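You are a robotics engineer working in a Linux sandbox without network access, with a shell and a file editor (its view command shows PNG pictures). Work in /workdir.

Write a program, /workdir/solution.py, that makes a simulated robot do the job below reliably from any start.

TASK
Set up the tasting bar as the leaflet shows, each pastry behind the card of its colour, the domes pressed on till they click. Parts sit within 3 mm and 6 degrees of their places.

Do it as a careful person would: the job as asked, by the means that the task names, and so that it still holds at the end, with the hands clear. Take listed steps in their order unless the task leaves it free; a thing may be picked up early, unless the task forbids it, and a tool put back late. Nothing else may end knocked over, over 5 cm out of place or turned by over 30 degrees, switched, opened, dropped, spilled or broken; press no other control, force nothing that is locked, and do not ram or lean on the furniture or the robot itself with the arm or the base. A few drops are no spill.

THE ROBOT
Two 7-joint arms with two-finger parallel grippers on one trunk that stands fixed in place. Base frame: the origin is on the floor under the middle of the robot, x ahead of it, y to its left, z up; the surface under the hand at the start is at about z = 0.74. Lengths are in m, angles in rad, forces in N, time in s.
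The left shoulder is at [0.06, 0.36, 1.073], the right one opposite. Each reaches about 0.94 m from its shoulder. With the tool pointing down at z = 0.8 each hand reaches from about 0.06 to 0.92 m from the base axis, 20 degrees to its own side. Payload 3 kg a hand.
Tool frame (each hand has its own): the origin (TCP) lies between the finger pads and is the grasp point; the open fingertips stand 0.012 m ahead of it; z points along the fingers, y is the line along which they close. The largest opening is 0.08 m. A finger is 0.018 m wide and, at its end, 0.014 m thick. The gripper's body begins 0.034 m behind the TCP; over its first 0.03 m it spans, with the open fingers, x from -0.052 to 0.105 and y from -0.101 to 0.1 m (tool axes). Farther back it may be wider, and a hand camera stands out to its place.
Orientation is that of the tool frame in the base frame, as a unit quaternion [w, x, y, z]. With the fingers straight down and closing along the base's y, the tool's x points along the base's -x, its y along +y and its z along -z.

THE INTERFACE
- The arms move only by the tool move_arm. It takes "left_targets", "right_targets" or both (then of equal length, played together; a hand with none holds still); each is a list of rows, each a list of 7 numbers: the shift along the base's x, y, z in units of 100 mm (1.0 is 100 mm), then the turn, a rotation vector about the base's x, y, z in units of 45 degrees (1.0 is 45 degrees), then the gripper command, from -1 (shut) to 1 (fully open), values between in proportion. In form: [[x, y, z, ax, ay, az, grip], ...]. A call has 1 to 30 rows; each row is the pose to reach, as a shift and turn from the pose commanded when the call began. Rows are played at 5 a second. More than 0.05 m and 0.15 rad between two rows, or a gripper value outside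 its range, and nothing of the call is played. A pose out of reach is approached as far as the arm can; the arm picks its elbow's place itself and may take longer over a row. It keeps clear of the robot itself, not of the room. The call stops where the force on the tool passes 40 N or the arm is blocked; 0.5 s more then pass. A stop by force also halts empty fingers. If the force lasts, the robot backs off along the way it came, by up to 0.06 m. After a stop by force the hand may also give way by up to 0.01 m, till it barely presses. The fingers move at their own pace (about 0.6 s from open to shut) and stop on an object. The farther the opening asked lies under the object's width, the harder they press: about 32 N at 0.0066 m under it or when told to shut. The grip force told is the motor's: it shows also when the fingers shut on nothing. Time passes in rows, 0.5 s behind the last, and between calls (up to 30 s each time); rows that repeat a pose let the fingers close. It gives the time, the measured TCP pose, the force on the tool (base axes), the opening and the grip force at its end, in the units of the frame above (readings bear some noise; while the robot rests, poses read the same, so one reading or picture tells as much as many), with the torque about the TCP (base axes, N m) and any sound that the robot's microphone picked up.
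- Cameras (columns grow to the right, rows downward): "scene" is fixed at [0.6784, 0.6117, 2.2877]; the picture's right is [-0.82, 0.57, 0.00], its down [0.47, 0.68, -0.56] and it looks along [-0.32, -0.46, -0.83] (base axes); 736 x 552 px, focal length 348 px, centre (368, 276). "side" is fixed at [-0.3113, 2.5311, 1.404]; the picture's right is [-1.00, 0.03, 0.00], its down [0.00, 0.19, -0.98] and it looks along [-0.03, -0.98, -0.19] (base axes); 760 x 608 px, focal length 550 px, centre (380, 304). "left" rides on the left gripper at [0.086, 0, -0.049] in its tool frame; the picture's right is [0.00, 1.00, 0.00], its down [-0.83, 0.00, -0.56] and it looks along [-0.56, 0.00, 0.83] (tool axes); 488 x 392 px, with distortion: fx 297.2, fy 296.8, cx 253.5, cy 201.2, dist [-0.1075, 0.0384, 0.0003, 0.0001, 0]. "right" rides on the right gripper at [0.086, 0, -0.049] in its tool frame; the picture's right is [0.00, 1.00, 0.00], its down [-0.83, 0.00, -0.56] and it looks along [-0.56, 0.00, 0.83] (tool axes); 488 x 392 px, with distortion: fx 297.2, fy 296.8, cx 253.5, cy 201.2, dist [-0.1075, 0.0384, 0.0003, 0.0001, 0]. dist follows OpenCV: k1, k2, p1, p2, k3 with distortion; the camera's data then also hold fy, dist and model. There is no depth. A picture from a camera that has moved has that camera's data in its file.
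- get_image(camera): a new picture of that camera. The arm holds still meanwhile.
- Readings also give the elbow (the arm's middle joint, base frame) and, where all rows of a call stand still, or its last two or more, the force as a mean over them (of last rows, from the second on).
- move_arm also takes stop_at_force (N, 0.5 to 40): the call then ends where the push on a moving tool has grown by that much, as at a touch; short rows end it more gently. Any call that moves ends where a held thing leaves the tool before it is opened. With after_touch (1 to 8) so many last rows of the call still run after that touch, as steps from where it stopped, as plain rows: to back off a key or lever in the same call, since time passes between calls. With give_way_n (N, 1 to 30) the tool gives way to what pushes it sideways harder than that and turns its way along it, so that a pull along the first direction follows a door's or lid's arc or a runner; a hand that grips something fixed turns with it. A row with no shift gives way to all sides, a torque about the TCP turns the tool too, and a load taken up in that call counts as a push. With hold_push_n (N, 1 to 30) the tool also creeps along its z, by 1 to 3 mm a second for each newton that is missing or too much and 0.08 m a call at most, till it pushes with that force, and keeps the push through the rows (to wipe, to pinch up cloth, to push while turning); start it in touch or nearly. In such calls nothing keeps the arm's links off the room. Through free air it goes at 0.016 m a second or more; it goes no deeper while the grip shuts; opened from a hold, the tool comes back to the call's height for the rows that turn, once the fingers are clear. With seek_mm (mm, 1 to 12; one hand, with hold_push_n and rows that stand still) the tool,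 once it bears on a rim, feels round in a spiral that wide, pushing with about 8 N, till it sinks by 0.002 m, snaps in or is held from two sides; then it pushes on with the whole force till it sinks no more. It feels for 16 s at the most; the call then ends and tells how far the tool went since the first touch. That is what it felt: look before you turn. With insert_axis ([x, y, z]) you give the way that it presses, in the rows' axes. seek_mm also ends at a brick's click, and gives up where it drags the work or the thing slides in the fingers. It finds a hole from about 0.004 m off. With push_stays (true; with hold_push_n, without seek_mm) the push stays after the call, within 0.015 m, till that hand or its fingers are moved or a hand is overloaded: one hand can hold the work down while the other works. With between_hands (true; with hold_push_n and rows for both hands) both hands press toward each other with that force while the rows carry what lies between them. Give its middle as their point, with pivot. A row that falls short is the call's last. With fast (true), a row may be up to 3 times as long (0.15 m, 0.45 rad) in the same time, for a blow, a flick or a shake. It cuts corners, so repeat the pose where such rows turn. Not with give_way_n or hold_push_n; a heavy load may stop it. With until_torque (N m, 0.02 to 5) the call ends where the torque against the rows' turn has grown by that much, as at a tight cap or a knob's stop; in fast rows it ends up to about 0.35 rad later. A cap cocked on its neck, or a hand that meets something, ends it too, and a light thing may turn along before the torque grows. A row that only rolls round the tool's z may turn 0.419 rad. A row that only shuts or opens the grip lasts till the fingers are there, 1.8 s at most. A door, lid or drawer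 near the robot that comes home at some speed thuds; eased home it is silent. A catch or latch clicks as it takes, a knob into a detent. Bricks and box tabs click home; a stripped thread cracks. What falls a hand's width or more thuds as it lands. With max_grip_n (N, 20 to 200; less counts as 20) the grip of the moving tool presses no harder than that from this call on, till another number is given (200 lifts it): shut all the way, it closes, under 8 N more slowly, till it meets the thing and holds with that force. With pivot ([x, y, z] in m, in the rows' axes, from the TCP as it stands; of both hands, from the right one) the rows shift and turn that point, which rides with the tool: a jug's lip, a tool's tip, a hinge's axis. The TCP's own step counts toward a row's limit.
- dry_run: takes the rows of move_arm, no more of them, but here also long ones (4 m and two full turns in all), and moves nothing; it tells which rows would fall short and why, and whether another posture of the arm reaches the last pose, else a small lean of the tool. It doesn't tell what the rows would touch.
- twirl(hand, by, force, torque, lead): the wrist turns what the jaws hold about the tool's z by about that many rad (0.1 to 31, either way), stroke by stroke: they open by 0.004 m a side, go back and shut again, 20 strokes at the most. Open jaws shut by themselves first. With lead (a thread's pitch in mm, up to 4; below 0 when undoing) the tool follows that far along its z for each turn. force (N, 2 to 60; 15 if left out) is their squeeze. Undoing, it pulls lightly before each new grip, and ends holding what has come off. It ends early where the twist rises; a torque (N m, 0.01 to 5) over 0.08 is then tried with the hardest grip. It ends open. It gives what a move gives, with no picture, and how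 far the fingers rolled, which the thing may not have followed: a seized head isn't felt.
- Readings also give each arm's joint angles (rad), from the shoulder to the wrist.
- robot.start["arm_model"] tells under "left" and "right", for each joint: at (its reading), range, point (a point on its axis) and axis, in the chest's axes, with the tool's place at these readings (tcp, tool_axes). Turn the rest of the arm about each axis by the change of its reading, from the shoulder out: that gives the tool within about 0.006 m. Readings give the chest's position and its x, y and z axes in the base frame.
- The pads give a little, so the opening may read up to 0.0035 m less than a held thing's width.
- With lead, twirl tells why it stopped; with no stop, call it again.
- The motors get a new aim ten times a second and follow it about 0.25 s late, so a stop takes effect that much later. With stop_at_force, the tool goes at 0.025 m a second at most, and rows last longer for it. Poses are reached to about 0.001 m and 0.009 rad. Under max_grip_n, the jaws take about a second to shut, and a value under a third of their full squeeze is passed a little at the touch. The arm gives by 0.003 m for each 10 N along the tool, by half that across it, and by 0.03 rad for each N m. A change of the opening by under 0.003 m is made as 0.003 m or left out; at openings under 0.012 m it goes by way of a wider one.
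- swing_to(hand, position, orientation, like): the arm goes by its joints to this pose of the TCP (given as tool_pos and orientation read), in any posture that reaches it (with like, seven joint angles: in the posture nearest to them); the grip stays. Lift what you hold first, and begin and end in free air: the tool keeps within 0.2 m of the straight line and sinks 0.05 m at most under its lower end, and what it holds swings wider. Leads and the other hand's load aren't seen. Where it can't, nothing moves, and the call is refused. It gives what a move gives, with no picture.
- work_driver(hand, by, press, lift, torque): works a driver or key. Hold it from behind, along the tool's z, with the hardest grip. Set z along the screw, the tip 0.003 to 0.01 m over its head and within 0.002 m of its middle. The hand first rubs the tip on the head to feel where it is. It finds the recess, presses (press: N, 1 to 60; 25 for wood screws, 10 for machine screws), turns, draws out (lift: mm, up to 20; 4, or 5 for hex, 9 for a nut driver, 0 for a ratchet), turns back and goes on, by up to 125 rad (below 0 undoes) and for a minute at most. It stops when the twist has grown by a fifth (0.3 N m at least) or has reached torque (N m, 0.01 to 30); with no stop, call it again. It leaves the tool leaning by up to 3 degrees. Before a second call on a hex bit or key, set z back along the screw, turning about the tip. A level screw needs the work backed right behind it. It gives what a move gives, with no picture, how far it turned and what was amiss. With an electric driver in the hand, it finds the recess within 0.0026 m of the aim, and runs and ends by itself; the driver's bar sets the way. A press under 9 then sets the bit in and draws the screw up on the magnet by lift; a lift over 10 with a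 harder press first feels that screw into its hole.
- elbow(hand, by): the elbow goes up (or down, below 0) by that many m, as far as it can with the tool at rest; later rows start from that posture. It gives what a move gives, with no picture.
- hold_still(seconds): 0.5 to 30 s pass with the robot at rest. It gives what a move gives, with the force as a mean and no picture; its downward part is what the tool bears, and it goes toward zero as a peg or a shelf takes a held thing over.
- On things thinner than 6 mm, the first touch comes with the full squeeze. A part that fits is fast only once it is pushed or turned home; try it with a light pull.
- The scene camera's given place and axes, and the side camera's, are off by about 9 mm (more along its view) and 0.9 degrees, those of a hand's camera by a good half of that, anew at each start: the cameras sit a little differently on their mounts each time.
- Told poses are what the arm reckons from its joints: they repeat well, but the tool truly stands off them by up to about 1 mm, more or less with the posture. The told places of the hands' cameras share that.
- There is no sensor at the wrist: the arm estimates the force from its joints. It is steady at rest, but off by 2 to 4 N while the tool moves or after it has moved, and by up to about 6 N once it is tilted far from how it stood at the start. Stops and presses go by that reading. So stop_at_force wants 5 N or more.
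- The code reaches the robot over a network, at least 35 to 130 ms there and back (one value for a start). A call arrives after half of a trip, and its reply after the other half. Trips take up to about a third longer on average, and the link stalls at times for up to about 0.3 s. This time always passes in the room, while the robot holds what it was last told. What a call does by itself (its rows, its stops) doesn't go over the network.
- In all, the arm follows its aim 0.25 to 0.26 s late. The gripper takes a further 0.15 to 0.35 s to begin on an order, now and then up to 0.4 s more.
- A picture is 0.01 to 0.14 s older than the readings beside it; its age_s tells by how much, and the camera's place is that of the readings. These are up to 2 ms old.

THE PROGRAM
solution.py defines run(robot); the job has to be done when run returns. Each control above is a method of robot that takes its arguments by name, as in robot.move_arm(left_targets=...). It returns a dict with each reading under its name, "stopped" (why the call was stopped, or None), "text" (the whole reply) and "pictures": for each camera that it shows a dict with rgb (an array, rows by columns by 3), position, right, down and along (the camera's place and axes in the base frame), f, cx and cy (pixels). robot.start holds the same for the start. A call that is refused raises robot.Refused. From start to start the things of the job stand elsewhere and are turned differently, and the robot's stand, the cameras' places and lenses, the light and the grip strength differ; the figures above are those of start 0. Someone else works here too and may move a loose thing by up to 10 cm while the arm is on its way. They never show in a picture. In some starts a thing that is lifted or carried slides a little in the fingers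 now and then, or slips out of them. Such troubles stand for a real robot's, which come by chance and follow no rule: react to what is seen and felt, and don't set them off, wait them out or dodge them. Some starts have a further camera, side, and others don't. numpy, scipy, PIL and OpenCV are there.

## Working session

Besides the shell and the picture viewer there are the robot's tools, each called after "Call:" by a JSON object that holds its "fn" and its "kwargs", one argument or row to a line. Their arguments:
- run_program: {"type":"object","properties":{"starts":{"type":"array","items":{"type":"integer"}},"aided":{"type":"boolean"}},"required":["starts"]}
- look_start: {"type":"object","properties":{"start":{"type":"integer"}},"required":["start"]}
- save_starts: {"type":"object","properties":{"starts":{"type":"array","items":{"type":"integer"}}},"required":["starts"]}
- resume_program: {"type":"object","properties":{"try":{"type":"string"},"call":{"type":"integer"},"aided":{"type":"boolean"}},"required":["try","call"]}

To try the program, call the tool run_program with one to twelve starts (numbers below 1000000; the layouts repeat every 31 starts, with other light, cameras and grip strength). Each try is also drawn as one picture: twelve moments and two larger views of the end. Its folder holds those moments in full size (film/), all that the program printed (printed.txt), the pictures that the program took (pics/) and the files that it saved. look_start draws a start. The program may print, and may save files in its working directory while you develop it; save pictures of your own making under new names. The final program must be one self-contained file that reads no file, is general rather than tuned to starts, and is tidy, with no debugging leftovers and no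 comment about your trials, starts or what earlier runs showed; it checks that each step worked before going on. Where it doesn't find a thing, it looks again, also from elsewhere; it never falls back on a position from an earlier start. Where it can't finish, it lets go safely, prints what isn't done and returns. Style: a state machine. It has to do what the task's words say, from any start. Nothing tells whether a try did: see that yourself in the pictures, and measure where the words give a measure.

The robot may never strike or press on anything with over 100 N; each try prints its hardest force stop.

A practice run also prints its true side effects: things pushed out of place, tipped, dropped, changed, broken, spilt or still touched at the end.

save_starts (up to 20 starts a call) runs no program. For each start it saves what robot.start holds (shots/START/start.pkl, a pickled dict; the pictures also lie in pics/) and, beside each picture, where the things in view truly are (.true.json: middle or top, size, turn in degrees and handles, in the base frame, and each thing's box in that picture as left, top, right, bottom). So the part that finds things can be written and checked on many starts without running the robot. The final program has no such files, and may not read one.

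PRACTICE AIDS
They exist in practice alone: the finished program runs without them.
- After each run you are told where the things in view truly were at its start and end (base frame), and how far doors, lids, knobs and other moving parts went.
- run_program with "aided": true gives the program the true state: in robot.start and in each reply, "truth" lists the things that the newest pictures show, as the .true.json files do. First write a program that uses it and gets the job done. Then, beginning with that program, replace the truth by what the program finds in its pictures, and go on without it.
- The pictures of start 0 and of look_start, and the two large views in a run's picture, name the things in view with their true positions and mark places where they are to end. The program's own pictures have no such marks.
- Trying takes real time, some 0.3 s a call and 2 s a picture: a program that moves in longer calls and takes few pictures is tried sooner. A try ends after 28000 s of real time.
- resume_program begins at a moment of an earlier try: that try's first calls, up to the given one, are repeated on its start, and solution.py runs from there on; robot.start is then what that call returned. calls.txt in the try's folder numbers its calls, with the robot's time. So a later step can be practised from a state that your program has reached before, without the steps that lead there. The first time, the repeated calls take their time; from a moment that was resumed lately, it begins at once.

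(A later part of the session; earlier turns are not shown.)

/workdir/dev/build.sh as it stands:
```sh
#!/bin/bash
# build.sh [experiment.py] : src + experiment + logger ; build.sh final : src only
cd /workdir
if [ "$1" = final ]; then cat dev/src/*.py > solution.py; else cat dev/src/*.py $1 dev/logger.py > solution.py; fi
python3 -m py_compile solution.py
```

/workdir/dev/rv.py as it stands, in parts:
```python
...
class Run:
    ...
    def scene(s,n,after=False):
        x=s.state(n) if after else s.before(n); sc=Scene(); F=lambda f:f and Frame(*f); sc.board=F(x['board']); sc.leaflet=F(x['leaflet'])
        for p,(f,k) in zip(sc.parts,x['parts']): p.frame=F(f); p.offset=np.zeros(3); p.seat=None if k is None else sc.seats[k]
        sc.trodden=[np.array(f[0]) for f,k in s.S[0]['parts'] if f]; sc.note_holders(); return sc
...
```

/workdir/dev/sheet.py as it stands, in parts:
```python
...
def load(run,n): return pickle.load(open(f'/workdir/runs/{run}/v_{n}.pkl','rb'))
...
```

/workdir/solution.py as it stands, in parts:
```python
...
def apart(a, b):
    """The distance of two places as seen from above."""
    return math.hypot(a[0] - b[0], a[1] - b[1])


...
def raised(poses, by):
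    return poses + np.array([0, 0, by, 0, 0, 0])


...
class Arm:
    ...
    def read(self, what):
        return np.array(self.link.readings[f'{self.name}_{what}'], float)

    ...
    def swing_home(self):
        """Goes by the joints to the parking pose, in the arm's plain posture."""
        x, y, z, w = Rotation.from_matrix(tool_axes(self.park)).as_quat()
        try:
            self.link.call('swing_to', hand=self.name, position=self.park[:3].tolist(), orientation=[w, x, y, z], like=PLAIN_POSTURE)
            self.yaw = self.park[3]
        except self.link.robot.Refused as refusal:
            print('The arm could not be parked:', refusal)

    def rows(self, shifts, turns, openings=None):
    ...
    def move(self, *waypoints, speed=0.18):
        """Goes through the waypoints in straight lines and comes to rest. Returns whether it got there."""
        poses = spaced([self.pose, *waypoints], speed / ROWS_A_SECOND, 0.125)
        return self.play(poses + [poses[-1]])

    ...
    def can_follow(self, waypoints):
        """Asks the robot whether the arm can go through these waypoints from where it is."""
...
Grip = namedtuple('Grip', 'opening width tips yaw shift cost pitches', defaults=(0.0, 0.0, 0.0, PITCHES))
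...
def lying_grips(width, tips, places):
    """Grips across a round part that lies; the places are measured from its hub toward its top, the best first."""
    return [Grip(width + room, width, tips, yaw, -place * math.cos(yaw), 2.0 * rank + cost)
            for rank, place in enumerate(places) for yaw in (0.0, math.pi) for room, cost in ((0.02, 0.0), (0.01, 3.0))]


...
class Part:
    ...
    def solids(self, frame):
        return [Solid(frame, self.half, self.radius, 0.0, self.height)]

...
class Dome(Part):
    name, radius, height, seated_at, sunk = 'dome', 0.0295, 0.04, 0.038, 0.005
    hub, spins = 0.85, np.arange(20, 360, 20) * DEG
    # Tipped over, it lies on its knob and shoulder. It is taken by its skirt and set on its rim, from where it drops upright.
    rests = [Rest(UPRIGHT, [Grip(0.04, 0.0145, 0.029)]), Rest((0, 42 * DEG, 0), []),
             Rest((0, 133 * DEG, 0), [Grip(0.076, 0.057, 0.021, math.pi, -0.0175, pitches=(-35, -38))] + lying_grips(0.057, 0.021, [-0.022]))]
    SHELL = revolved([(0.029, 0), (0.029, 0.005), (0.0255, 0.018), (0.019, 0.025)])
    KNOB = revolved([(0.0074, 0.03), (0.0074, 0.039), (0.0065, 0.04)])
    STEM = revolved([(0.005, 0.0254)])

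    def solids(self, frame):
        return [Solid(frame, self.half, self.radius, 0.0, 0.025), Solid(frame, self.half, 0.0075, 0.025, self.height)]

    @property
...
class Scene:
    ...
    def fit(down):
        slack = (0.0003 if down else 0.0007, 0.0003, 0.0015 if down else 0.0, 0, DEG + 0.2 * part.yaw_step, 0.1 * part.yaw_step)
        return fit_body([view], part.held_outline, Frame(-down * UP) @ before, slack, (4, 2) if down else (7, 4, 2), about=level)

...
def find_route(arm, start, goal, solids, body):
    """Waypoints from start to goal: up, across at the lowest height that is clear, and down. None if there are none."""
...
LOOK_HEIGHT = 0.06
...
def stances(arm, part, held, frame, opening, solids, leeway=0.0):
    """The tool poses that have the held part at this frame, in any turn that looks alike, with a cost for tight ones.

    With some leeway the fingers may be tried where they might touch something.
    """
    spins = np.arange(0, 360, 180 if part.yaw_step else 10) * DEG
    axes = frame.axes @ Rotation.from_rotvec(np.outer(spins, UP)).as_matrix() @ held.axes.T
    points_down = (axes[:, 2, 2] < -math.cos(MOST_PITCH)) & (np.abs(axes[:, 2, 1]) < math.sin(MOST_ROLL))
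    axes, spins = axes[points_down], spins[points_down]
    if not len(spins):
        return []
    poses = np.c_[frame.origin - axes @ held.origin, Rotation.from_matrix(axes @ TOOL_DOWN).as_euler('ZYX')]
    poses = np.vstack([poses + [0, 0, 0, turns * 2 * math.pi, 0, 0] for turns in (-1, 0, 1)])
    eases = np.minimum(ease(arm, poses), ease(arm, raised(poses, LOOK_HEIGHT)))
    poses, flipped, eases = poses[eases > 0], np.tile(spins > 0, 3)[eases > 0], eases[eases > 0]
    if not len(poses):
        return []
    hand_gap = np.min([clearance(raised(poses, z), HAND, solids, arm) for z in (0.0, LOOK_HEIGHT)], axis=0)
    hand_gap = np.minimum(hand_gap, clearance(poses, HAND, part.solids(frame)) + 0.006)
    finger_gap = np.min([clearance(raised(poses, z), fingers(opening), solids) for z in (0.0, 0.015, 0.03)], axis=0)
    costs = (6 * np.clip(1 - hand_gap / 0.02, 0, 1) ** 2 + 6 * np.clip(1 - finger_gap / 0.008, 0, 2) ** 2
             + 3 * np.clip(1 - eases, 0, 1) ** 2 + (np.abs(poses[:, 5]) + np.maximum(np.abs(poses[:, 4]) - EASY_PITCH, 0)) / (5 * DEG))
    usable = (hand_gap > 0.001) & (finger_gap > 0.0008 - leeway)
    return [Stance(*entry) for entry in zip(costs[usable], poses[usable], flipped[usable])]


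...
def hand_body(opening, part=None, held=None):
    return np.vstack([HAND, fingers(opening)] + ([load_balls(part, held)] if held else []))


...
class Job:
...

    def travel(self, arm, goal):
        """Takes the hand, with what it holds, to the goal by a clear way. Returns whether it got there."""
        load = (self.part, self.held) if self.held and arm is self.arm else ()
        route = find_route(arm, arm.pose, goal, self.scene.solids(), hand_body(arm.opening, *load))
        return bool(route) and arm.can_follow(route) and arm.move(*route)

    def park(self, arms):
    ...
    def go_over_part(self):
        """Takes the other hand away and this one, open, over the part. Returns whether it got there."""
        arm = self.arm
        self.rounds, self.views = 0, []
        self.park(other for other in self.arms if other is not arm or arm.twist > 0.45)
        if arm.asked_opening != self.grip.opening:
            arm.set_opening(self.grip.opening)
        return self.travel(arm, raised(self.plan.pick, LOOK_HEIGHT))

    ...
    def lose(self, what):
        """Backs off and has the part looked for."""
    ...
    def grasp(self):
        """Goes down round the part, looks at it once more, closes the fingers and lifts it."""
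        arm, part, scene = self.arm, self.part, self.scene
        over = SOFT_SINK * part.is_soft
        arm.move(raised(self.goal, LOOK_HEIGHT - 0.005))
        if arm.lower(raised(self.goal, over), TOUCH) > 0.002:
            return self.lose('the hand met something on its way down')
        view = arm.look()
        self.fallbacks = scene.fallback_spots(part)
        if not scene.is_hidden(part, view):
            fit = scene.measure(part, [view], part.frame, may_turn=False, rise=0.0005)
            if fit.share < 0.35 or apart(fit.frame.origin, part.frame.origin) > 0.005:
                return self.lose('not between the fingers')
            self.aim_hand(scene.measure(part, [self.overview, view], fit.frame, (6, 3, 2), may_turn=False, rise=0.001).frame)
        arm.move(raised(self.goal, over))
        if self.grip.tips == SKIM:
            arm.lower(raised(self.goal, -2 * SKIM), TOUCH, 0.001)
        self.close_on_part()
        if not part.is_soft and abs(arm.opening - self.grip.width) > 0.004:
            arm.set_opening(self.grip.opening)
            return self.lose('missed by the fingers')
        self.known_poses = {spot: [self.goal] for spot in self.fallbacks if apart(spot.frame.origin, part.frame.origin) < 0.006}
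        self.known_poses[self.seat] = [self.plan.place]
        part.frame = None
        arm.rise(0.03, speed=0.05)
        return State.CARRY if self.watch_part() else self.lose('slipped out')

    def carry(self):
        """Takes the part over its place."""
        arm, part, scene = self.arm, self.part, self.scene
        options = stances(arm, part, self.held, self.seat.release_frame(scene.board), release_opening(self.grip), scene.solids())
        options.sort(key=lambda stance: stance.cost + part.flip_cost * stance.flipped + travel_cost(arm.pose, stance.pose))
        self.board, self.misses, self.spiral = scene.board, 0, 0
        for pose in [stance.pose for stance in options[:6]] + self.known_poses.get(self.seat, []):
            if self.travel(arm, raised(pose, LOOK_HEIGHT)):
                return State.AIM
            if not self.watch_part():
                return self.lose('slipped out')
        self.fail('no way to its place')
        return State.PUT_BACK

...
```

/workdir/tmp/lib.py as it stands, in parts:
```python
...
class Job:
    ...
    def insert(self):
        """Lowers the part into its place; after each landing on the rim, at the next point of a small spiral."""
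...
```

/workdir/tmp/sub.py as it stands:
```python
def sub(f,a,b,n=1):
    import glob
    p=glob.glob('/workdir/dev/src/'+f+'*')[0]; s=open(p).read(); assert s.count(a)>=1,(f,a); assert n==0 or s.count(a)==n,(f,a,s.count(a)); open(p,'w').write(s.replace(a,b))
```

```bash
cd /workdir; cat dev/logger.py; cat tmp/b_go.py; cat tmp/mkexp.py; cat tmp/fn.sh; cat dev/exp_inject.py; cat dev/odd.py; ls runs | tail -30
```

```text
import pickle as _pk
class _Logged:
    def __init__(s,robot):
        s._r=robot; s.start=robot.start; s.Refused=robot.Refused; s._f=open('log.pkl','wb'); s.n=0; s._put('start',{},robot.start); s.t=0
    def _put(s,name,kw,r):
        r=dict(r); r['pictures']={c:{k:v for k,v in p.items() if k!='rgb'} for c,p in r.get('pictures',{}).items()}
        s.t=r.get('t',getattr(s,'t',0))
        _pk.dump((s.n,name,kw,r),s._f); s._f.flush()
    def __getattr__(s,name):
        def f(**kw):
            r=getattr(s._r,name)(**kw); s.n+=1; s._put(name,kw,r); return r
        return f
_run=run
def run(robot):
    global LOG,measure_held
    LOG=_Logged(robot); tr=open('trace.txt','w'); notes=[]; mm=lambda v:','.join('%.1f'%(x*1e3) for x in v); fr=open('scenes.pkl','wb')
    def wrapped(name):
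        f=getattr(Job,name)
        def g(self):
            n=LOG.n; notes.clear(); r=f(self); p=self.plan
            if name=='choose' and p: notes.append('cost %.0f yaw %.0f>%.0f pitch %.0f %s'%(p.cost,p.pick[3]/DEG,p.place[3]/DEG,p.pick[4]/DEG,type(p.seat).__name__))
            if name=='survey': notes[:]=[x for x in notes if x.startswith('R')]+['missing '+','.join(str(q) for q in self.scene.parts if not q.frame)]
            print(n,'%.0f'%LOG.t,name,'>',r.name,str(self.part).replace(' ','_'),self.arm and self.arm.name[0],*notes,file=tr,flush=True)
            F=lambda f:f and (f.origin,f.axes); sc=self.scene
            _pk.dump(dict(n0=n,n1=LOG.n,state=name,next=r.name,part=self.part and sc.parts.index(self.part),board=F(sc.board),leaflet=F(sc.leaflet),held=F(self.held),goal=self.goal,
                     seat=sc.seats.index(self.seat) if self.seat in sc.seats else None,parts=[(F(q.frame),q.seat and sc.seats.index(q.seat)) for q in sc.parts],
                     cams={a.name:a.camera and (F(a.camera.seat),a.camera.correction,a.camera.table_tint) for a in self.arms}),fr); fr.flush()
            return r
        setattr(Job,name,g)
    if 'Job' in globals():
        for st in State:
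            if st.name!='DONE': wrapped(st.name.lower())
        mb,mh,ms,cb,lo,fa=Scene.measure_board,measure_held,Scene.measure,globals()['calibrate'],Arm.lower,Job.fail
        def mb2(self,view,board,seat,load):
            f=mb(self,view,board,seat,load); notes.append('B(%s %.2f %d)'%(mm(self.board.local(f.frame(seat.frame.origin))[:2]-seat.frame.origin[:2]),f.share,f.count)); return f
        def mh2(view,part,held,*a):
            f=mh(view,part,held,*a); lv=upright(view.tool.origin,tool_pose(view.tool,0)[3]); o=view.tool@held; rv=cv2.Rodrigues(lv.axes.T@f.frame.axes@o.axes.T@lv.axes)[0][:,0]/DEG
            notes.append('H(%s p%.1f y%.1f %.2f %d)'%(mm((lv.local(f.frame.origin)-lv.local(o.origin))[::2]),rv[1],rv[2],f.share,f.count)); return f
        def ms2(self,part,views,frame,*a,**k):
            f=ms(self,part,views,frame,*a,**k)
            if len(views)==1 and f.share>.3 or part.seat: notes.append('%s(%s %.2f %d)'%('R'+part.name[:2] if part.seat else 'M',mm((f.frame.origin-frame.origin)[:2]),f.share,f.count))
            return f
        def cb2(views,coarse):
            f=cb(views,coarse); notes.append('Rcal(%.2f %d)'%(f.share,f.count)); return f
        def lo2(self,goal,force,step=0.004):
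            h=lo(self,goal,force,step)
            if h>.0012: notes.append('left%.1f'%(h*1e3))
            return h
        def fa2(self,what): notes.append('!!'+what); return fa(self,what)
        Scene.measure_board,measure_held,Scene.measure,Arm.lower,Job.fail=mb2,mh2,ms2,lo2,fa2; globals()['calibrate']=cb2
    _run(LOG)
def run(robot):
    job,x=restore(robot); job.arm=max(job.arms,key=lambda a:np.linalg.norm(a.pose[:3]-a.park[:3])); job.lost_at=job.arm.pose[:3]
    job.part=lost=job.scene.parts[x['part']]
    choose=Job.choose
    Job.choose=lambda self: State.FINISH if lost.seat and not (isinstance(lost,Pastry) and np.linalg.norm(lost.offset)>CENTRED) or self.given_up else choose(self)
    job.run()
"mkexp.py RUN call body.py : solution.py = src + state of that run at that call + body"
import sys; sys.path.insert(0,'/workdir/dev')
from rv import *
import base64,subprocess
R=Run(sys.argv[1]); n=int(sys.argv[2]); x=[s for s in R.S if s['n1']<=n][-1]; st=R.L[0][2]
blob=base64.b64encode(pickle.dumps(dict(x=x,arm_model=st['arm_model'],chest=st['chest position'],trodden=[np.array(f[0]) for f,k in R.S[0]['parts'] if f],first=R.S[0]))).decode()
open('/workdir/tmp/exp.py','w').write('''
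import pickle as _p,base64 as _b
_S=_p.loads(_b.b64decode(%r))
def restore(robot):
    _p.dump(_S,open('parent.pkl','wb'))
    robot.start.setdefault('arm_model',_S['arm_model']); robot.start.setdefault('chest position',_S['chest'])
    job=Job(robot); x=_S['x']; sc=job.scene; F=lambda f:f and Frame(*f); sc.board=F(x['board']); sc.leaflet=F(x['leaflet'])
    for y in (_S['first'],x):
        for p,(f,k) in zip(sc.parts,y['parts']): p.frame=F(f); p.offset=np.zeros(3); p.seat=None if k is None else sc.seats[k]
        sc.note_holders()
    sc.trodden=_S['trodden']; job.surveys=1
    for a in job.arms:
        c=x['cams'][a.name]; a.camera=Camera.__new__(Camera); a.camera.seat=Frame(*c[0]); a.camera.correction=c[1]; a.camera.table_tint=c[2]
        p=a.pose; a.yaw=math.atan2(p[1]-a.shoulder[1],p[0]-a.shoulder[0])+a.side*a.read('joint angles')[6]*(1 if a.side>0 else 1)*a.side*a.side
        a.asked_opening=0.0 if a.squeeze>8 else a.opening
    return job,x
'''%blob+open(sys.argv[3]).read())
subprocess.run(['/workdir/dev/build.sh','tmp/exp.py'])
mkinj () 
{ 
    ( echo;
    echo "SEED=$1; KINDS=$2; DROP=$3";
    cat dev/exp_inject.py ) > tmp/exp.py;
    dev/build.sh tmp/exp.py
}


def run(robot):
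    import random
    key = int(abs(robot.start['left_tool_pos'][0]) * 1e5); rnd = random.Random(key + SEED)
    job = Job(robot); sc = job.scene; dropped = set()
    kinds = KINDS[key % len(KINDS)] if isinstance(KINDS, list) else KINDS
    job.given_up.update(s for s in sc.seats if s.kind.name not in kinds)
    carry = Job.carry
    def carry2(self):
        part, arm = self.part, self.arm
        if part in dropped or part.name not in DROP or not isinstance(self.seat, Seat) or rnd.random() > DROP[part.name]: return carry(self)
        dropped.add(part)
        route = find_route(arm, arm.pose, raised(self.plan.place, LOOK_HEIGHT), sc.solids(), hand_body(arm.opening, part, self.held))
        if route:
            poses = spaced([arm.pose, *route], 0.18 / ROWS_A_SECOND, 0.125)
            k = rnd.randrange(min(2, len(poses) - 1), len(poses))
            if k: arm.play(poses[:k])
        arm.set_opening(self.grip.width + 0.006)
        arm.set_opening(self.grip.width + 0.02)
        return self.lose('TEST DROP')
    Job.carry = carry2
    job.run()
"odd.py RUN.. : the unusual lines of the traces, short"
import sys,re
for run in sys.argv[1:]:
    o=[]
    for l in open(f'/workdir/runs/{run}/trace.txt'):
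        w=l.split(); n,st,nx,part=w[0],w[2],w[4],w[5]
        if '!!' in l: o.append(f"{n} {st} {part} !!{l.split('!!')[1].strip()[:34]}")
        elif st=='insert' and nx=='AIM': o.append(f"{n} miss {part[-4:]} {w[-1][4:]}")
        elif st=='choose' and 'Spot' in l and nx=='APPROACH': o.append(f"{n} relay {part}")
        elif st=='survey' and len(w)>w.index('missing')+1: o.append(f"{n} missing {' '.join(w[w.index('missing')+1:])}")
        elif st=='approach' and nx=='CHOOSE': o.append(f"{n} moved {part}")
    print(run[-9:],'nudges',sum(' centre > ' in l for l in open(f'/workdir/runs/{run}/trace.txt')),'|',' | '.join(o))
030_start19
031_start10
031_start2
031_start7
032_start45
032_start46
032_start47
032_start48
032_start49
032_start51
033_start45
033_start46
033_start47
033_start48
033_start49
033_start51
034_start45
034_start46
034_start48
034_start51
035_start10
035_start2
035_start46
035_start7
036_start7
037_start10
038_start46
039_start7
040_start10
041_start7
```

```bash
cd /workdir; cat > tmp/oor.py <<'E'
import sys, glob, pickle, re
sys.path.insert(0,'/workdir/dev')
for d in sorted(glob.glob('/workdir/runs/03[1345]_start*'))+sorted(glob.glob('/workdir/runs/041*')):
    try: L=pickle.load(open(d+'/log.pkl','rb'))
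    except Exception as e: print(d,e); continue
    for i,c in enumerate(L):
        name,args,rep=c[:3] if isinstance(c,(list,tuple)) else (c['name'],c['args'],c['reply'])
        t=rep.get('text','') if isinstance(rep,dict) else str(rep)
        if 'out of reach' in t or 'fall short' in t:
            m=re.search(r'[^\n]*(out of reach|fall short)[^\n]*',t)
            print(d[-14:],i,name,m.group(0)[:230])
E
python3 tmp/oor.py | head -40
```

```text
Traceback (most recent call last):
  File "/workdir/tmp/oor.py", line 7, in <module>
    name,args,rep=c[:3] if isinstance(c,(list,tuple)) else (c['name'],c['args'],c['reply'])
                                                            ~^^^^^^^^
TypeError: 'int' object is not subscriptable
```

```bash
cd /workdir; cat > tmp/oor.py <<'E'
import sys, glob, pickle, re
def load(d):
    f=open(d+'/log.pkl','rb')
    while True:
        try: yield pickle.load(f)
        except EOFError: return
for d in sorted(glob.glob('/workdir/runs/03[1345]_start*'))+sorted(glob.glob('/workdir/runs/041*')):
    for i,name,args,rep in load(d):
        t=rep.get('text','')
        if 'out of reach' in t or 'fall short' in t:
            m=re.search(r'[^\n]*(out of reach|fall short)[^\n]*(\n[^\n]*)?',t)
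            print(d[-11:],i,name,m.group(0)[:260].replace('\n',' / '))
E
python3 tmp/oor.py | head -30; cat runs/041_start7/trace.txt | cut -c1-170
```

```text
/031_start2 281 dry_run left hand would fall short: row 3, 4 (row 3: the arm is stretched; short by 0.002 m and 0.506 rad; no clear posture reaches the last pose from here; it does with the tool turned by [0.262, -0.454, -0.07] rad about the base axes)
033_start49 238 dry_run left hand would fall short: row 3, 4, 5 (row 3: the arm is stretched; short by 0.011 m and 0.087 rad; no clear posture reaches the last pose from here)
033_start49 239 dry_run left hand would fall short: row 3, 4 (row 3: the arm is stretched; short by 0.086 m and 0.419 rad; no clear posture reaches the last pose from here)
033_start49 240 dry_run left hand would fall short: row 2, 3 (row 2: the arm is stretched; short by 0.062 m and 0.017 rad; no clear posture reaches the last pose from here)
033_start49 303 dry_run left hand would fall short: row 4, 5 (row 4: the arm is stretched; short by 0.071 m and 0.646 rad; no clear posture reaches the last pose from here; it does with the tool turned by [0.087, -0.506, -0.087] rad about the base axes)
033_start49 304 dry_run left hand would fall short: row 3, 4 (row 3: the arm is stretched; short by 0.072 m and 0.332 rad; no clear posture reaches the last pose from here; it does with the tool turned by [-0.192, -0.489, 0.0] rad about the base axes)
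033_start49 305 dry_run left hand would fall short: row 2, 3 (row 2: the arm is stretched; short by 0.046 m and 0.017 rad; no clear posture reaches the last pose from here; it does with the tool turned by [-0.401, -0.332, 0.087] rad about the base axes)
033_start51 430 move_arm left hand out of reach, approached as far as the arm can: row 11 (row 11: the arm is stretched; short by 0.002 m and 0.052 rad) / right_tool_pos: [0.4201, -0.4799, 1.1202]
/041_start7 66 dry_run right hand would fall short: row 3, 4 (row 3: the arm would meet the other arm; short by 0.041 m and 0.157 rad; no clear posture reaches the last pose from here; it does with the tool turned by [0.14, 0.0, 0.209] rad about the base axes)
/041_start7 68 dry_run right hand would fall short: row 4, 5 (row 4: the arm would meet the other arm; short by 0.043 m and 0.14 rad; no clear posture reaches the last pose from here; it does with the tool turned by [0.14, 0.0, 0.209] rad about the base axes)
/041_start7 70 dry_run right hand would fall short: row 4, 5 (row 4: the arm would meet the other arm; short by 0.015 m and 0.052 rad; no clear posture reaches the last pose from here; it does with the tool turned by [0.157, 0.175, 0.105] rad about the base axes)
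/041_start7 72 dry_run right hand would fall short: row 3, 4 (row 3: the arm would meet the other arm; short by 0.041 m and 0.157 rad; no clear posture reaches the last pose from here; it does with the tool turned by [0.14, 0.0, 0.209] rad about the base axes)
/041_start7 215 move_arm right hand out of reach, approached as far as the arm can: row 1 (row 1: the arm would meet the other arm; short by 0.003 m and 0.035 rad) / right joints allow a turn about the tool's z of: [2.967, -2.618]
/041_start7 216 move_arm right hand out of reach, approached as far as the arm can: row 1 (row 1: the arm would meet the other arm; short by 0.004 m and 0.035 rad) / right joints allow a turn about the tool's z of: [2.967, -2.618]
/041_start7 217 move_arm right hand out of reach, approached as far as the arm can: row 1 (row 1: the arm would meet the other arm; short by 0.004 m and 0.0 rad) / right joints allow a turn about the tool's z of: [2.967, -2.618]
/041_start7 219 move_arm right hand out of reach, approached as far as the arm can: row 1 (row 1: the arm would meet the other arm; short by 0.004 m and 0.035 rad) / right joints allow a turn about the tool's z of: [2.967, -2.618]
/041_start7 220 move_arm right hand out of reach, approached as far as the arm can: row 1 (row 1: the arm would meet the other arm; short by 0.004 m and 0.0 rad) / right joints allow a turn about the tool's z of: [2.967, -2.618]
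/041_start7 221 move_arm right hand out of reach, approached as far as the arm can: row 3 (row 3: the arm would meet the other arm; short by 0.003 m and 0.035 rad) / right joints allow a turn about the tool's z of: [2.967, -2.618]
/041_start7 222 move_arm right hand out of reach, approached as far as the arm can: row 3 (row 3: the arm would meet the other arm; short by 0.003 m and 0.0 rad) / right joints allow a turn about the tool's z of: [2.967, -2.618]
/041_start7 224 move_arm right hand out of reach, approached as far as the arm can: row 2 (row 2: the arm would meet the other arm; short by 0.011 m and 0.0 rad) / right joints allow a turn about the tool's z of: [3.84, -0.698]
/041_start7 226 move_arm right hand out of reach, approached as far as the arm can: row 1 (row 1: the arm would meet the other arm; short by 0.008 m and 0.0 rad) / right joints allow a turn about the tool's z of: [3.84, -0.698]
/041_start7 227 dry_run right hand would fall short: row 2, 3, 4, 5, 6, 7 (row 2: the arm would meet the other arm; short by 0.167 m and 0.628 rad; another posture of the arm reaches the last pose)
/041_start7 228 move_arm right hand out of reach, approached as far as the arm can: row 1 (row 1: the arm would meet the other arm; short by 0.009 m and 0.0 rad) / right joints allow a turn about the tool's z of: [3.84, -0.698]
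/041_start7 229 dry_run right hand would fall short: row 2, 3, 4, 5, 6, 7 (row 2: the arm would meet the other arm; short by 0.167 m and 0.628 rad; another posture of the arm reaches the last pose)
/041_start7 253 dry_run right hand would fall short: row 2, 3, 4, 5, 6, 7 (row 2: the arm would meet the other arm; short by 0.167 m and 0.628 rad; another posture of the arm reaches the last pose)
/041_start7 254 move_arm right hand out of reach, approached as far as the arm can: row 1 (row 1: the arm would meet the other arm; short by 0.009 m and 0.0 rad) / right joints allow a turn about the tool's z of: [3.84, -0.698]
/041_start7 255 dry_run right hand would fall short: row 2, 3, 4, 5, 6, 7 (row 2: the arm would meet the other arm; short by 0.167 m and 0.628 rad; another posture of the arm reaches the last pose)
/041_start7 257 dry_run right hand would fall short: row 2, 3, 4, 5, 6, 7 (row 2: the arm would meet the other arm; short by 0.167 m and 0.628 rad; another posture of the arm reaches the last pose)
0 1179 survey > CHOOSE dome r Rpa(1.4,0.4 1.00 302) Rpa(0.0,0.7 0.98 311) Rpa(1.1,0.7 0.90 257) Rdo(0.2,-1.2 0.86 138) missing 
54 1179 choose > APPROACH dome r cost 18 yaw 89>180 pitch -35 Spot
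54 1213 approach > GRASP dome r M(-0.2,0.1 0.34 47) M(-0.8,1.9 0.42 59) M(-0.8,1.9 0.44 62)
58 1223 grasp > CARRY dome r M(-0.7,-2.6 0.46 54) H(0.0,0.0 p0.0 y0.0 1.00 85)
65 1223 carry > PUT_BACK dome r H(0.0,0.0 p0.0 y0.0 1.00 85) H(0.0,0.0 p0.0 y0.0 1.00 85) H(0.0,0.0 p0.0 y0.0 1.00 85) H(0.0,0.0 p0.0 y0.0 1.00 85) !!no way to its place
73 1223 put_back > CARRY dome r
73 1231 carry > AIM dome r
75 1235 aim > INSERT dome r H(0.0,0.0 p0.0 y0.0 0.88 75) H(0.0,0.0 p0.0 y0.0 0.25 21)
79 1240 insert > RELEASE dome r left21.6
82 1243 release > CHECK dome r
84 1243 check > SURVEY dome r M(-0.6,-1.7 0.44 61) M(-0.7,-1.7 0.42 59)
85 1304 survey > CHOOSE dome r Rpa(1.4,0.5 1.00 299) Rpa(0.1,0.7 0.98 309) Rpa(1.1,0.4 0.95 293) Rdo(0.2,-0.3 1.00 157) missing 
132 1304 choose > APPROACH dome r cost 12 yaw 167>180 pitch -35 Spot
132 1320 approach > GRASP dome r M(-1.0,-0.6 0.34 48) M(-1.6,-3.3 0.45 63) M(-1.6,-3.4 0.46 65)
137 1328 grasp > SURVEY dome r !!not between the fingers
141 1402 survey > CHOOSE dome r Rpa(1.4,0.5 1.00 301) Rpa(0.1,0.8 0.99 313) Rpa(1.1,-0.1 0.88 271) Rdo(0.4,-0.3 1.00 157) missing 
197 1402 choose > APPROACH dome r cost 13 yaw 183>180 pitch -35 Spot
197 1447 approach > GRASP dome r M(-1.0,-0.2 0.45 63) M(-1.3,1.3 0.44 61) M(-1.3,1.3 0.43 60)
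204 1456 grasp > CARRY dome r M(1.3,0.2 0.38 45) H(0.0,0.0 p0.0 y0.0 0.60 51)
211 1461 carry > AIM dome r
213 1463 aim > INSERT dome r H(0.0,0.0 p0.0 y0.0 0.87 76) left47.3 H(0.0,0.0 p0.0 y0.0 0.87 79)
218 1468 insert > RELEASE dome r left55.4 left79.4
222 1470 release > CHECK dome r
224 1471 check > SURVEY dome r !!did not stay where it was set down
226 1540 survey > CHOOSE dome r Rpa(1.4,0.5 1.00 300) Rpa(-0.0,0.8 0.99 311) Rpa(1.1,-0.2 0.87 268) Rdo(0.3,-0.3 1.00 156) missing 
283 1540 choose > APPROACH dome r cost 1 yaw 130>131 pitch 0 Seat
283 1588 approach > GRASP dome r M(-0.0,0.2 1.00 41)
291 1598 grasp > CARRY dome r M(0.0,0.0 0.98 41) H(0.0,0.0 p0.0 y0.0 0.70 54)
298 1601 carry > AIM dome r
300 1605 aim > INSERT dome r H(0.0,0.0 p0.0 y0.0 0.50 39) B(-0.3,-0.3 0.84 89) Rpa(0.4,0.8 0.97 75) H(0.0,0.0 p0.0 y0.0 0.73 57) B(-0.4,-0.5 0.91 74)
304 1610 insert > PRESS dome r left19.4
307 1618 press > RELEASE dome r
313 1621 release > CHECK dome r
315 1621 check > CHOOSE dome r B(-0.2,-0.4 0.87 125) M(0.8,-0.4 1.00 40)
316 1630 finish > DONE dome r
```

```bash
cd /workdir; cat > tmp/cross.py <<'E'
import sys, glob, pickle, re, numpy as np
from scipy.spatial.transform import Rotation as R
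def load(d):
    f=open(d+'/log.pkl','rb')
    while True:
        try: yield pickle.load(f)
        except EOFError: return
o=[]
for d in sorted(glob.glob('/workdir/runs/0[23][1345]_start*'))+sorted(glob.glob('/workdir/runs/041*')):
    w=[]
    try:
      for i,name,args,rep in load(d):
        if 'left_tool_pos' in rep:
            for n,s in (('left',1),('right',-1)):
                p=np.array(rep[n+'_tool_pos']); z=R.from_quat(np.roll(rep[n+'_orientation'],-1)).as_matrix()[:,2]
                w.append(((p-.21*z)[1]*s,p[1]*s))
    except Exception: continue
    w=np.array(w); o.append('%s %.2f %.2f'%(d[-11:].replace('_start','_'),*w.min(0)))
print(' | '.join(o))
E
python3 tmp/cross.py
```

```text
/021_0 0.23 0.23 | 21_124 0.23 0.23 | 21_155 0.17 0.17 | /023_1 -0.20 -0.20 | 023_19 -0.26 -0.34 | 023_23 -0.29 -0.29 | 023_25 -0.15 -0.13 | 023_28 -0.24 -0.23 | /023_4 -0.27 -0.27 | /023_5 -0.28 -0.28 | /023_6 -0.31 -0.31 | /024_4 0.02 0.02 | /025_1 -0.20 -0.20 | 025_23 -0.29 -0.29 | 025_25 -0.13 -0.13 | 025_26 -0.19 -0.18 | /025_4 -0.27 -0.27 | /025_5 -0.28 -0.28 | 031_10 -0.22 -0.18 | /031_2 -0.23 -0.23 | /031_7 -0.31 -0.31 | 033_45 -0.30 -0.31 | 033_46 -0.28 -0.28 | 033_47 -0.29 -0.29 | 033_48 -0.25 -0.25 | 033_49 -0.25 -0.25 | 033_51 -0.27 -0.24 | 034_45 -0.04 -0.04 | 034_46 -0.06 -0.07 | 034_48 -0.10 -0.10 | 034_51 -0.17 -0.13 | 035_10 -0.17 -0.17 | /035_2 -0.30 -0.30 | 035_46 -0.28 -0.28 | /035_7 -0.31 -0.31 | /041_7 -0.33 -0.30
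```

```bash
cd /workdir; cat > tmp/e.py <<'E'
from sub import sub
sub('50','''            except self.link.robot.Refused as refusal:
                print('The robot refused:', refusal)
''','''            except Exception as error:
                print('Cannot go on:', repr(error))
''')
sub('50','''    def travel(self, arm, goal):
        """Takes the hand, with what it holds, to the goal by a clear way. Returns whether it got there."""
        load = (self.part, self.held) if self.held and arm is self.arm else ()
        route = find_route(arm, arm.pose, goal, self.scene.solids(), hand_body(arm.opening, *load))
        return bool(route) and arm.can_follow(route) and arm.move(*route)
''','''    def travel(self, arm, goal, over=0.0):
        """Takes the hand, with what it holds, by a clear way to this height over the goal. Returns whether it got there."""
        load = (self.part, self.held) if self.held and arm is self.arm else ()
        route = find_route(arm, arm.pose, raised(goal, over), self.scene.solids(), hand_body(arm.opening, *load))
        return bool(route) and arm.can_follow(route + [goal] * bool(over)) and arm.move(*route)
''')
sub('50','self.travel(arm, raised(self.plan.pick, LOOK_HEIGHT))','self.travel(arm, self.plan.pick, LOOK_HEIGHT)')
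sub('50','self.travel(arm, raised(pose, LOOK_HEIGHT))','self.travel(arm, pose, LOOK_HEIGHT)')
sub('50','''            if fit.share < 0.35 or apart(fit.frame.origin, part.frame.origin) > 0.005:
                return self.lose('not between''','''            if fit.share < (0.25 if part.is_askew else 0.35) or apart(fit.frame.origin, part.frame.origin) > 0.005:
                return self.lose('not between''')
sub('25','Grip(0.076, 0.057, 0.021, math.pi, -0.0175, pitches=(-35, -38))] + lying_grips(0.057,','Grip(0.076, 0.056, 0.021, math.pi, -0.0175, pitches=(-35, -38))] + lying_grips(0.056,')
sub('40','''    costs = (6 * np.clip(1 - hand_gap / 0.02, 0, 1) ** 2 + 6 * np.clip(1 - finger_gap / 0.008, 0, 2) ** 2
''','''    toward_other_arm = np.maximum(0.22 - poses[:, 0] - arm.side * poses[:, 1], 0)
    costs = (6 * np.clip(1 - hand_gap / 0.02, 0, 1) ** 2 + 6 * np.clip(1 - finger_gap / 0.008, 0, 2) ** 2 + 30 * toward_other_arm
''')
E
(cd tmp; python3 e.py)
python3 - <<'E'
s=open('/workdir/dev/logger.py').read()
s=s.replace("n=LOG.n; notes.clear(); r=f(self); p=self.plan","""n=LOG.n; notes.clear()
            try: r=f(self)
            except Exception:
                import traceback; print('!!CRASH',traceback.format_exc()); raise
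            p=self.plan""")
open('/workdir/dev/logger.py','w').write(s)
E
dev/build.sh dev/none.py; python3 -m pyflakes solution.py 2>/dev/null | head; python3 -c "
for l in (1,3,5,9,22,23,25,26,28,4): print(l,[l+31*k for k in range(1,6)])"
```

```text
1 [32, 63, 94, 125, 156]
3 [34, 65, 96, 127, 158]
5 [36, 67, 98, 129, 160]
9 [40, 71, 102, 133, 164]
22 [53, 84, 115, 146, 177]
23 [54, 85, 116, 147, 178]
25 [56, 87, 118, 149, 180]
26 [57, 88, 119, 150, 181]
28 [59, 90, 121, 152, 183]
4 [35, 66, 97, 128, 159]
```

```bash
cd /workdir; head -5 dev/t_plan.py | cut -c1-200; timeout 500 python3 dev/t_plan.py 5 2>&1 | tail -5 | cut -c1-600
```

```text
import sys,time; sys.path.insert(0,'/workdir/dev')
from runs import *
G=lib(); globals().update(G)
scenes=pickle.load(open('/workdir/tmp/scenes.pkl','rb'))
TN={'cup':'cup','pastry':'bak','card':'flav','toothpick pot':'pot','rod':'rod','sign':'tasting sign','dome':'dome'}
5 pa: l-10 l-20 l-20[13] l<rod 0.52 0.36> l42[15] 7s
```

Call:
{"fn": "run_program", "kwargs": {
  "starts": [32,34,36,53,54,59],
  "aided": true
}}

```text
start 32: the program ran to its end; ended at 964 s after 696 calls; force stops 0; side effects: taste bakpia3 broken; picture: runs/042_start32/film.png
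truly, at the start (base frame, m): tasting board middle [0.62, 0.05, 0.755], turned -90.0 degrees; sample cup middle [0.475, 0.196, 0.75], turned -74.0 degrees; green bakpia pastry middle [0.885, 0.172, 0.756], turned 91.0 degrees; green flavour card middle [0.786, -0.136, 0.768], turned -87.0 degrees; sample cup middle [0.622, 0.479, 0.75], turned 165.0 degrees; yellow bakpia pastry middle [0.883, 0.292, 0.756], turned 91.0 degrees; yellow flavour card middle [0.794, -0.295, 0.768], turned -87.0 degrees; sample cup middle [0.465, 0.433, 0.75], turned -16.0 degrees; purple bakpia pastry middle [0.886, 0.112, 0.756], turned 91.0 degrees; purple flavour card middle [0.782, -0.056, 0.768], turned -87.0 degrees; sample cup middle [0.473, 0.3, 0.75], turned 94.0 degrees; brown bakpia pastry middle [0.884, 0.232, 0.756], turned 91.0 degrees; brown flavour card middle [0.79, -0.215, 0.768], turned -87.0 degrees; sign rod middle [0.788, 0.164, 0.813], turned 80.0 degrees; sign rod middle [0.775, 0.095, 0.813], turned 80.0 degrees; tasting sign middle [0.387, 0.033, 0.762], turned 148.0 degrees
truly, at the end (base frame, m): tasting board middle [0.62, 0.05, 0.755], turned -90.0 degrees; sample cup middle [0.62, 0.118, 0.772], turned -73.0 degrees; green bakpia pastry middle [0.622, 0.194, 0.779], turned 49.0 degrees; green flavour card middle [0.568, 0.195, 0.776], turned -90.0 degrees; sample cup middle [0.621, 0.195, 0.772], turned 164.0 degrees; yellow bakpia pastry middle [0.621, 0.118, 0.779], turned 91.0 degrees; yellow flavour card middle [0.569, 0.118, 0.776], turned -90.0 degrees; sample cup middle [0.62, -0.039, 0.772], turned -18.0 degrees; purple bakpia pastry middle [0.62, 0.038, 0.779], turned 92.0 degrees; purple flavour card middle [0.569, 0.039, 0.776], turned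 -90.0 degrees; sample cup middle [0.621, 0.04, 0.772], turned 94.0 degrees; brown bakpia pastry middle [0.621, -0.04, 0.779], turned 80.0 degrees; brown flavour card middle [0.569, -0.039, 0.776], turned -90.0 degrees; sign rod middle [0.675, -0.05, 0.82], turned 78.0 degrees; sign rod middle [0.675, 0.15, 0.82], turned 79.0 degrees; tasting sign middle [0.674, 0.05, 0.893], turned -90.0 degrees

start 34: the program ran to its end; ended at 1157 s after 795 calls; force stops 0; side effects: none; picture: runs/042_start34/film.png
truly, at the start (base frame, m): tasting board middle [0.605, 0.022, 0.755], turned -87.0 degrees; sample cup middle [0.499, 0.337, 0.75], turned -16.0 degrees; green bakpia pastry middle [0.742, 0.191, 0.756], turned 88.0 degrees; green flavour card middle [0.78, -0.24, 0.768], turned -90.0 degrees; sample cup middle [0.44, 0.201, 0.75], turned 10.0 degrees; yellow bakpia pastry middle [0.745, 0.311, 0.756], turned 88.0 degrees; yellow flavour card middle [0.78, -0.4, 0.768], turned -90.0 degrees; sample cup middle [0.602, 0.303, 0.75], turned -41.0 degrees; purple bakpia pastry middle [0.74, 0.131, 0.756], turned 88.0 degrees; purple flavour card middle [0.78, -0.16, 0.768], turned -90.0 degrees; sample cup middle [0.884, 0.067, 0.75], turned 119.0 degrees; brown bakpia pastry middle [0.744, 0.251, 0.756], turned 88.0 degrees; brown flavour card middle [0.78, -0.32, 0.768], turned -90.0 degrees; sign rod middle [0.755, 0.042, 0.813], turned 104.0 degrees; sign rod middle [0.772, -0.026, 0.813], turned 104.0 degrees; tasting sign middle [0.404, -0.014, 0.762], turned -81.0 degrees
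truly, at the end (base frame, m): tasting board middle [0.605, 0.022, 0.755], turned -87.0 degrees; sample cup middle [0.606, 0.012, 0.772], turned -14.0 degrees; green bakpia pastry middle [0.599, 0.167, 0.779], turned 91.0 degrees; green flavour card middle [0.548, 0.165, 0.776], turned -87.0 degrees; sample cup middle [0.603, 0.089, 0.772], turned 12.0 degrees; yellow bakpia pastry middle [0.602, 0.089, 0.779], turned 88.0 degrees; yellow flavour card middle [0.549, 0.087, 0.776], turned -87.0 degrees; sample cup middle [0.599, 0.168, 0.772], turned -39.0 degrees; purple bakpia pastry middle [0.605, 0.012, 0.779], turned 88.0 degrees; purple flavour card middle [0.554, 0.009, 0.776], turned -88.0 degrees; sample cup middle [0.609, -0.066, 0.772], turned 171.0 degrees; brown bakpia pastry middle [0.61, -0.068, 0.779], turned 87.0 degrees; brown flavour card middle [0.557, -0.069, 0.776], turned -88.0 degrees; sign rod middle [0.656, 0.125, 0.819], turned 105.0 degrees; sign rod middle [0.665, -0.075, 0.819], turned 106.0 degrees; tasting sign middle [0.66, 0.024, 0.892], turned -87.0 degrees
purple pastry: slipped out
yellow card: not between the fingers

start 36: the program ran to its end; ended at 1013 s after 714 calls; force stops 0; side effects: none; picture: runs/042_start36/film.png
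truly, at the start (base frame, m): tasting board middle [0.62, 0.053, 0.755], turned -93.0 degrees; sample cup middle [0.529, 0.377, 0.75], turned 37.0 degrees; green bakpia pastry middle [0.893, 0.156, 0.756], turned 104.0 degrees; green flavour card middle [0.767, -0.149, 0.768], turned -86.0 degrees; sample cup middle [0.406, 0.356, 0.75], turned 112.0 degrees; yellow bakpia pastry middle [0.864, 0.273, 0.756], turned 104.0 degrees; yellow flavour card middle [0.777, -0.308, 0.768], turned -86.0 degrees; sample cup middle [0.44, 0.143, 0.75], turned -149.0 degrees; purple bakpia pastry middle [0.908, 0.098, 0.756], turned 104.0 degrees; purple flavour card middle [0.761, -0.069, 0.768], turned -86.0 degrees; sample cup middle [0.657, 0.338, 0.75], turned 154.0 degrees; brown bakpia pastry middle [0.879, 0.215, 0.756], turned 104.0 degrees; brown flavour card middle [0.772, -0.229, 0.768], turned -86.0 degrees; sign rod middle [0.753, 0.156, 0.813], turned 83.0 degrees; sign rod middle [0.744, 0.087, 0.813], turned 83.0 degrees; tasting sign middle [0.359, 0.267, 0.762], turned 169.0 degrees
truly, at the end (base frame, m): tasting board middle [0.62, 0.053, 0.755], turned -93.0 degrees; sample cup middle [0.623, 0.121, 0.772], turned 33.0 degrees; green bakpia pastry middle [0.626, 0.199, 0.779], turned 50.0 degrees; green flavour card middle [0.575, 0.2, 0.776], turned -93.0 degrees; sample cup middle [0.616, -0.036, 0.772], turned 108.0 degrees; yellow bakpia pastry middle [0.624, 0.12, 0.779], turned 102.0 degrees; yellow flavour card middle [0.57, 0.122, 0.776], turned -93.0 degrees; sample cup middle [0.62, 0.043, 0.772], turned -154.0 degrees; purple bakpia pastry middle [0.62, 0.043, 0.779], turned 150.0 degrees; purple flavour card middle [0.566, 0.044, 0.776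], turned -93.0 degrees; sample cup middle [0.627, 0.199, 0.772], turned 149.0 degrees; brown bakpia pastry middle [0.617, -0.036, 0.779], turned 143.0 degrees; brown flavour card middle [0.564, -0.033, 0.776], turned -93.0 degrees; sign rod middle [0.679, 0.151, 0.819], turned 79.0 degrees; sign rod middle [0.67, -0.049, 0.82], turned 79.0 degrees; tasting sign middle [0.675, 0.052, 0.892], turned -93.0 degrees

start 53: the program ran to its end; ended at 1325 s after 918 calls; force stops 0; side effects: none; picture: runs/042_start53/film.png
truly, at the start (base frame, m): tasting board middle [0.689, -0.109, 0.755], turned -91.0 degrees; sample cup middle [0.691, 0.169, 0.75], turned 146.0 degrees; green bakpia pastry middle [0.856, 0.066, 0.756], turned 101.0 degrees; green flavour card middle [0.83, -0.34, 0.768], turned -90.0 degrees; sample cup middle [0.743, 0.347, 0.75], turned 61.0 degrees; yellow bakpia pastry middle [0.832, 0.184, 0.756], turned 101.0 degrees; yellow flavour card middle [0.83, -0.5, 0.768], turned -90.0 degrees; sample cup middle [0.493, -0.027, 0.75], turned -147.0 degrees; purple bakpia pastry middle [0.868, 0.007, 0.756], turned 101.0 degrees; purple flavour card middle [0.83, -0.26, 0.768], turned -90.0 degrees; sample cup middle [0.504, 0.104, 0.75], turned -119.0 degrees; brown bakpia pastry middle [0.844, 0.125, 0.756], turned 101.0 degrees; brown flavour card middle [0.83, -0.42, 0.768], turned -90.0 degrees; sign rod middle [0.833, -0.098, 0.813], turned 89.0 degrees; sign rod middle [0.831, -0.168, 0.813], turned 89.0 degrees; tasting sign middle [0.454, -0.165, 0.762], turned 22.0 degrees
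truly, at the end (base frame, m): tasting board middle [0.689, -0.109, 0.755], turned -91.0 degrees; sample cup middle [0.69, -0.12, 0.772], turned 141.0 degrees; green bakpia pastry middle [0.694, 0.036, 0.779], turned 73.0 degrees; green flavour card middle [0.64, 0.037, 0.776], turned -91.0 degrees; sample cup middle [0.687, -0.198, 0.772], turned 59.0 degrees; yellow bakpia pastry middle [0.69, -0.04, 0.779], turned 103.0 degrees; yellow flavour card middle [0.638, -0.041, 0.776], turned -91.0 degrees; sample cup middle [0.69, -0.041, 0.772], turned -152.0 degrees; purple bakpia pastry middle [0.691, -0.121, 0.779], turned 152.0 degrees; purple flavour card middle [0.637, -0.119, 0.776], turned -91.0 degrees; sample cup middle [0.692, 0.036, 0.772], turned -118.0 degrees; brown bakpia pastry middle [0.688, -0.198, 0.779], turned 101.0 degrees; brown flavour card middle [0.635, -0.198, 0.776], turned -91.0 degrees; sign rod middle [0.743, -0.21, 0.82], turned 88.0 degrees; sign rod middle [0.746, -0.01, 0.819], turned 89.0 degrees; tasting sign middle [0.744, -0.111, 0.893], turned -91.0 degrees
dome: the pastry has shifted
dome: slipped out
dome: slipped out

start 54: the program ran to its end; ended at 973 s after 702 calls; force stops 0; side effects: none; picture: runs/042_start54/film.png
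truly, at the start (base frame, m): tasting board middle [0.607, 0.096, 0.755], turned -93.0 degrees; sample cup middle [0.38, 0.203, 0.75], turned 120.0 degrees; green bakpia pastry middle [0.756, 0.25, 0.756], turned 90.0 degrees; green flavour card middle [0.786, -0.149, 0.768], turned -88.0 degrees; sample cup middle [0.639, 0.441, 0.75], turned 1.0 degrees; yellow bakpia pastry middle [0.756, 0.37, 0.756], turned 90.0 degrees; yellow flavour card middle [0.791, -0.309, 0.768], turned -88.0 degrees; sample cup middle [0.857, 0.368, 0.75], turned 15.0 degrees; purple bakpia pastry middle [0.756, 0.19, 0.756], turned 90.0 degrees; purple flavour card middle [0.783, -0.069, 0.768], turned -88.0 degrees; sample cup middle [0.901, 0.091, 0.75], turned -138.0 degrees; brown bakpia pastry middle [0.756, 0.31, 0.756], turned 90.0 degrees; brown flavour card middle [0.789, -0.229, 0.768], turned -88.0 degrees; sign rod middle [0.809, 0.096, 0.813], turned 84.0 degrees; sign rod middle [0.802, 0.026, 0.813], turned 84.0 degrees; tasting sign middle [0.459, 0.016, 0.762], turned 88.0 degrees
truly, at the end (base frame, m): tasting board middle [0.607, 0.096, 0.755], turned -93.0 degrees; sample cup middle [0.612, 0.163, 0.772], turned 116.0 degrees; green bakpia pastry middle [0.616, 0.241, 0.779], turned 84.0 degrees; green flavour card middle [0.565, 0.244, 0.776], turned -93.0 degrees; sample cup middle [0.616, 0.241, 0.772], turned -1.0 degrees; yellow bakpia pastry middle [0.611, 0.164, 0.779], turned 83.0 degrees; yellow flavour card middle [0.56, 0.167, 0.776], turned -93.0 degrees; sample cup middle [0.607, 0.084, 0.772], turned 20.0 degrees; purple bakpia pastry middle [0.608, 0.085, 0.779], turned 80.0 degrees; purple flavour card middle [0.554, 0.088, 0.776], turned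 -93.0 degrees; sample cup middle [0.602, 0.007, 0.772], turned -80.0 degrees; brown bakpia pastry middle [0.602, 0.007, 0.779], turned 92.0 degrees; brown flavour card middle [0.55, 0.011, 0.776], turned -93.0 degrees; sign rod middle [0.656, -0.007, 0.82], turned 99.0 degrees; sign rod middle [0.668, 0.193, 0.82], turned 82.0 degrees; tasting sign middle [0.662, 0.094, 0.893], turned 87.0 degrees

start 59: the program ran to its end; ended at 959 s after 659 calls; force stops 0; side effects: none; picture: runs/042_start59/film.png
truly, at the start (base frame, m): tasting board middle [0.624, 0.087, 0.755], turned -94.0 degrees; sample cup middle [0.738, 0.355, 0.75], turned 10.0 degrees; green bakpia pastry middle [0.907, 0.176, 0.756], turned 84.0 degrees; green flavour card middle [0.78, -0.167, 0.768], turned -92.0 degrees; sample cup middle [0.568, 0.389, 0.75], turned -143.0 degrees; yellow bakpia pastry middle [0.92, 0.296, 0.756], turned 84.0 degrees; yellow flavour card middle [0.773, -0.327, 0.768], turned -92.0 degrees; sample cup middle [0.371, 0.452, 0.75], turned 129.0 degrees; purple bakpia pastry middle [0.9, 0.117, 0.756], turned 84.0 degrees; purple flavour card middle [0.783, -0.087, 0.768], turned -92.0 degrees; sample cup middle [0.82, 0.416, 0.75], turned -26.0 degrees; brown bakpia pastry middle [0.914, 0.236, 0.756], turned 84.0 degrees; brown flavour card middle [0.776, -0.247, 0.768], turned -92.0 degrees; sign rod middle [0.775, 0.205, 0.813], turned 104.0 degrees; sign rod middle [0.792, 0.138, 0.813], turned 104.0 degrees; tasting sign middle [0.368, 0.19, 0.762], turned 112.0 degrees
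truly, at the end (base frame, m): tasting board middle [0.624, 0.087, 0.755], turned -94.0 degrees; sample cup middle [0.629, 0.154, 0.772], turned 5.0 degrees; green bakpia pastry middle [0.634, 0.231, 0.779], turned 170.0 degrees; green flavour card middle [0.582, 0.235, 0.776], turned -94.0 degrees; sample cup middle [0.634, 0.232, 0.772], turned -147.0 degrees; yellow bakpia pastry middle [0.628, 0.154, 0.779], turned 98.0 degrees; yellow flavour card middle [0.577, 0.157, 0.776], turned -94.0 degrees; sample cup middle [0.619, -0.002, 0.772], turned 125.0 degrees; purple bakpia pastry middle [0.626, 0.077, 0.779], turned 143.0 degrees; purple flavour card middle [0.572, 0.08, 0.776], turned -94.0 degrees; sample cup middle [0.624, 0.076, 0.772], turned -35.0 degrees; brown bakpia pastry middle [0.619, -0.002, 0.779], turned 120.0 degrees; brown flavour card middle [0.567, 0.001, 0.776], turned -94.0 degrees; sign rod middle [0.685, 0.184, 0.819], turned 101.0 degrees; sign rod middle [0.672, -0.016, 0.819], turned 100.0 degrees; tasting sign middle [0.678, 0.083, 0.892], turned 86.0 degrees
```

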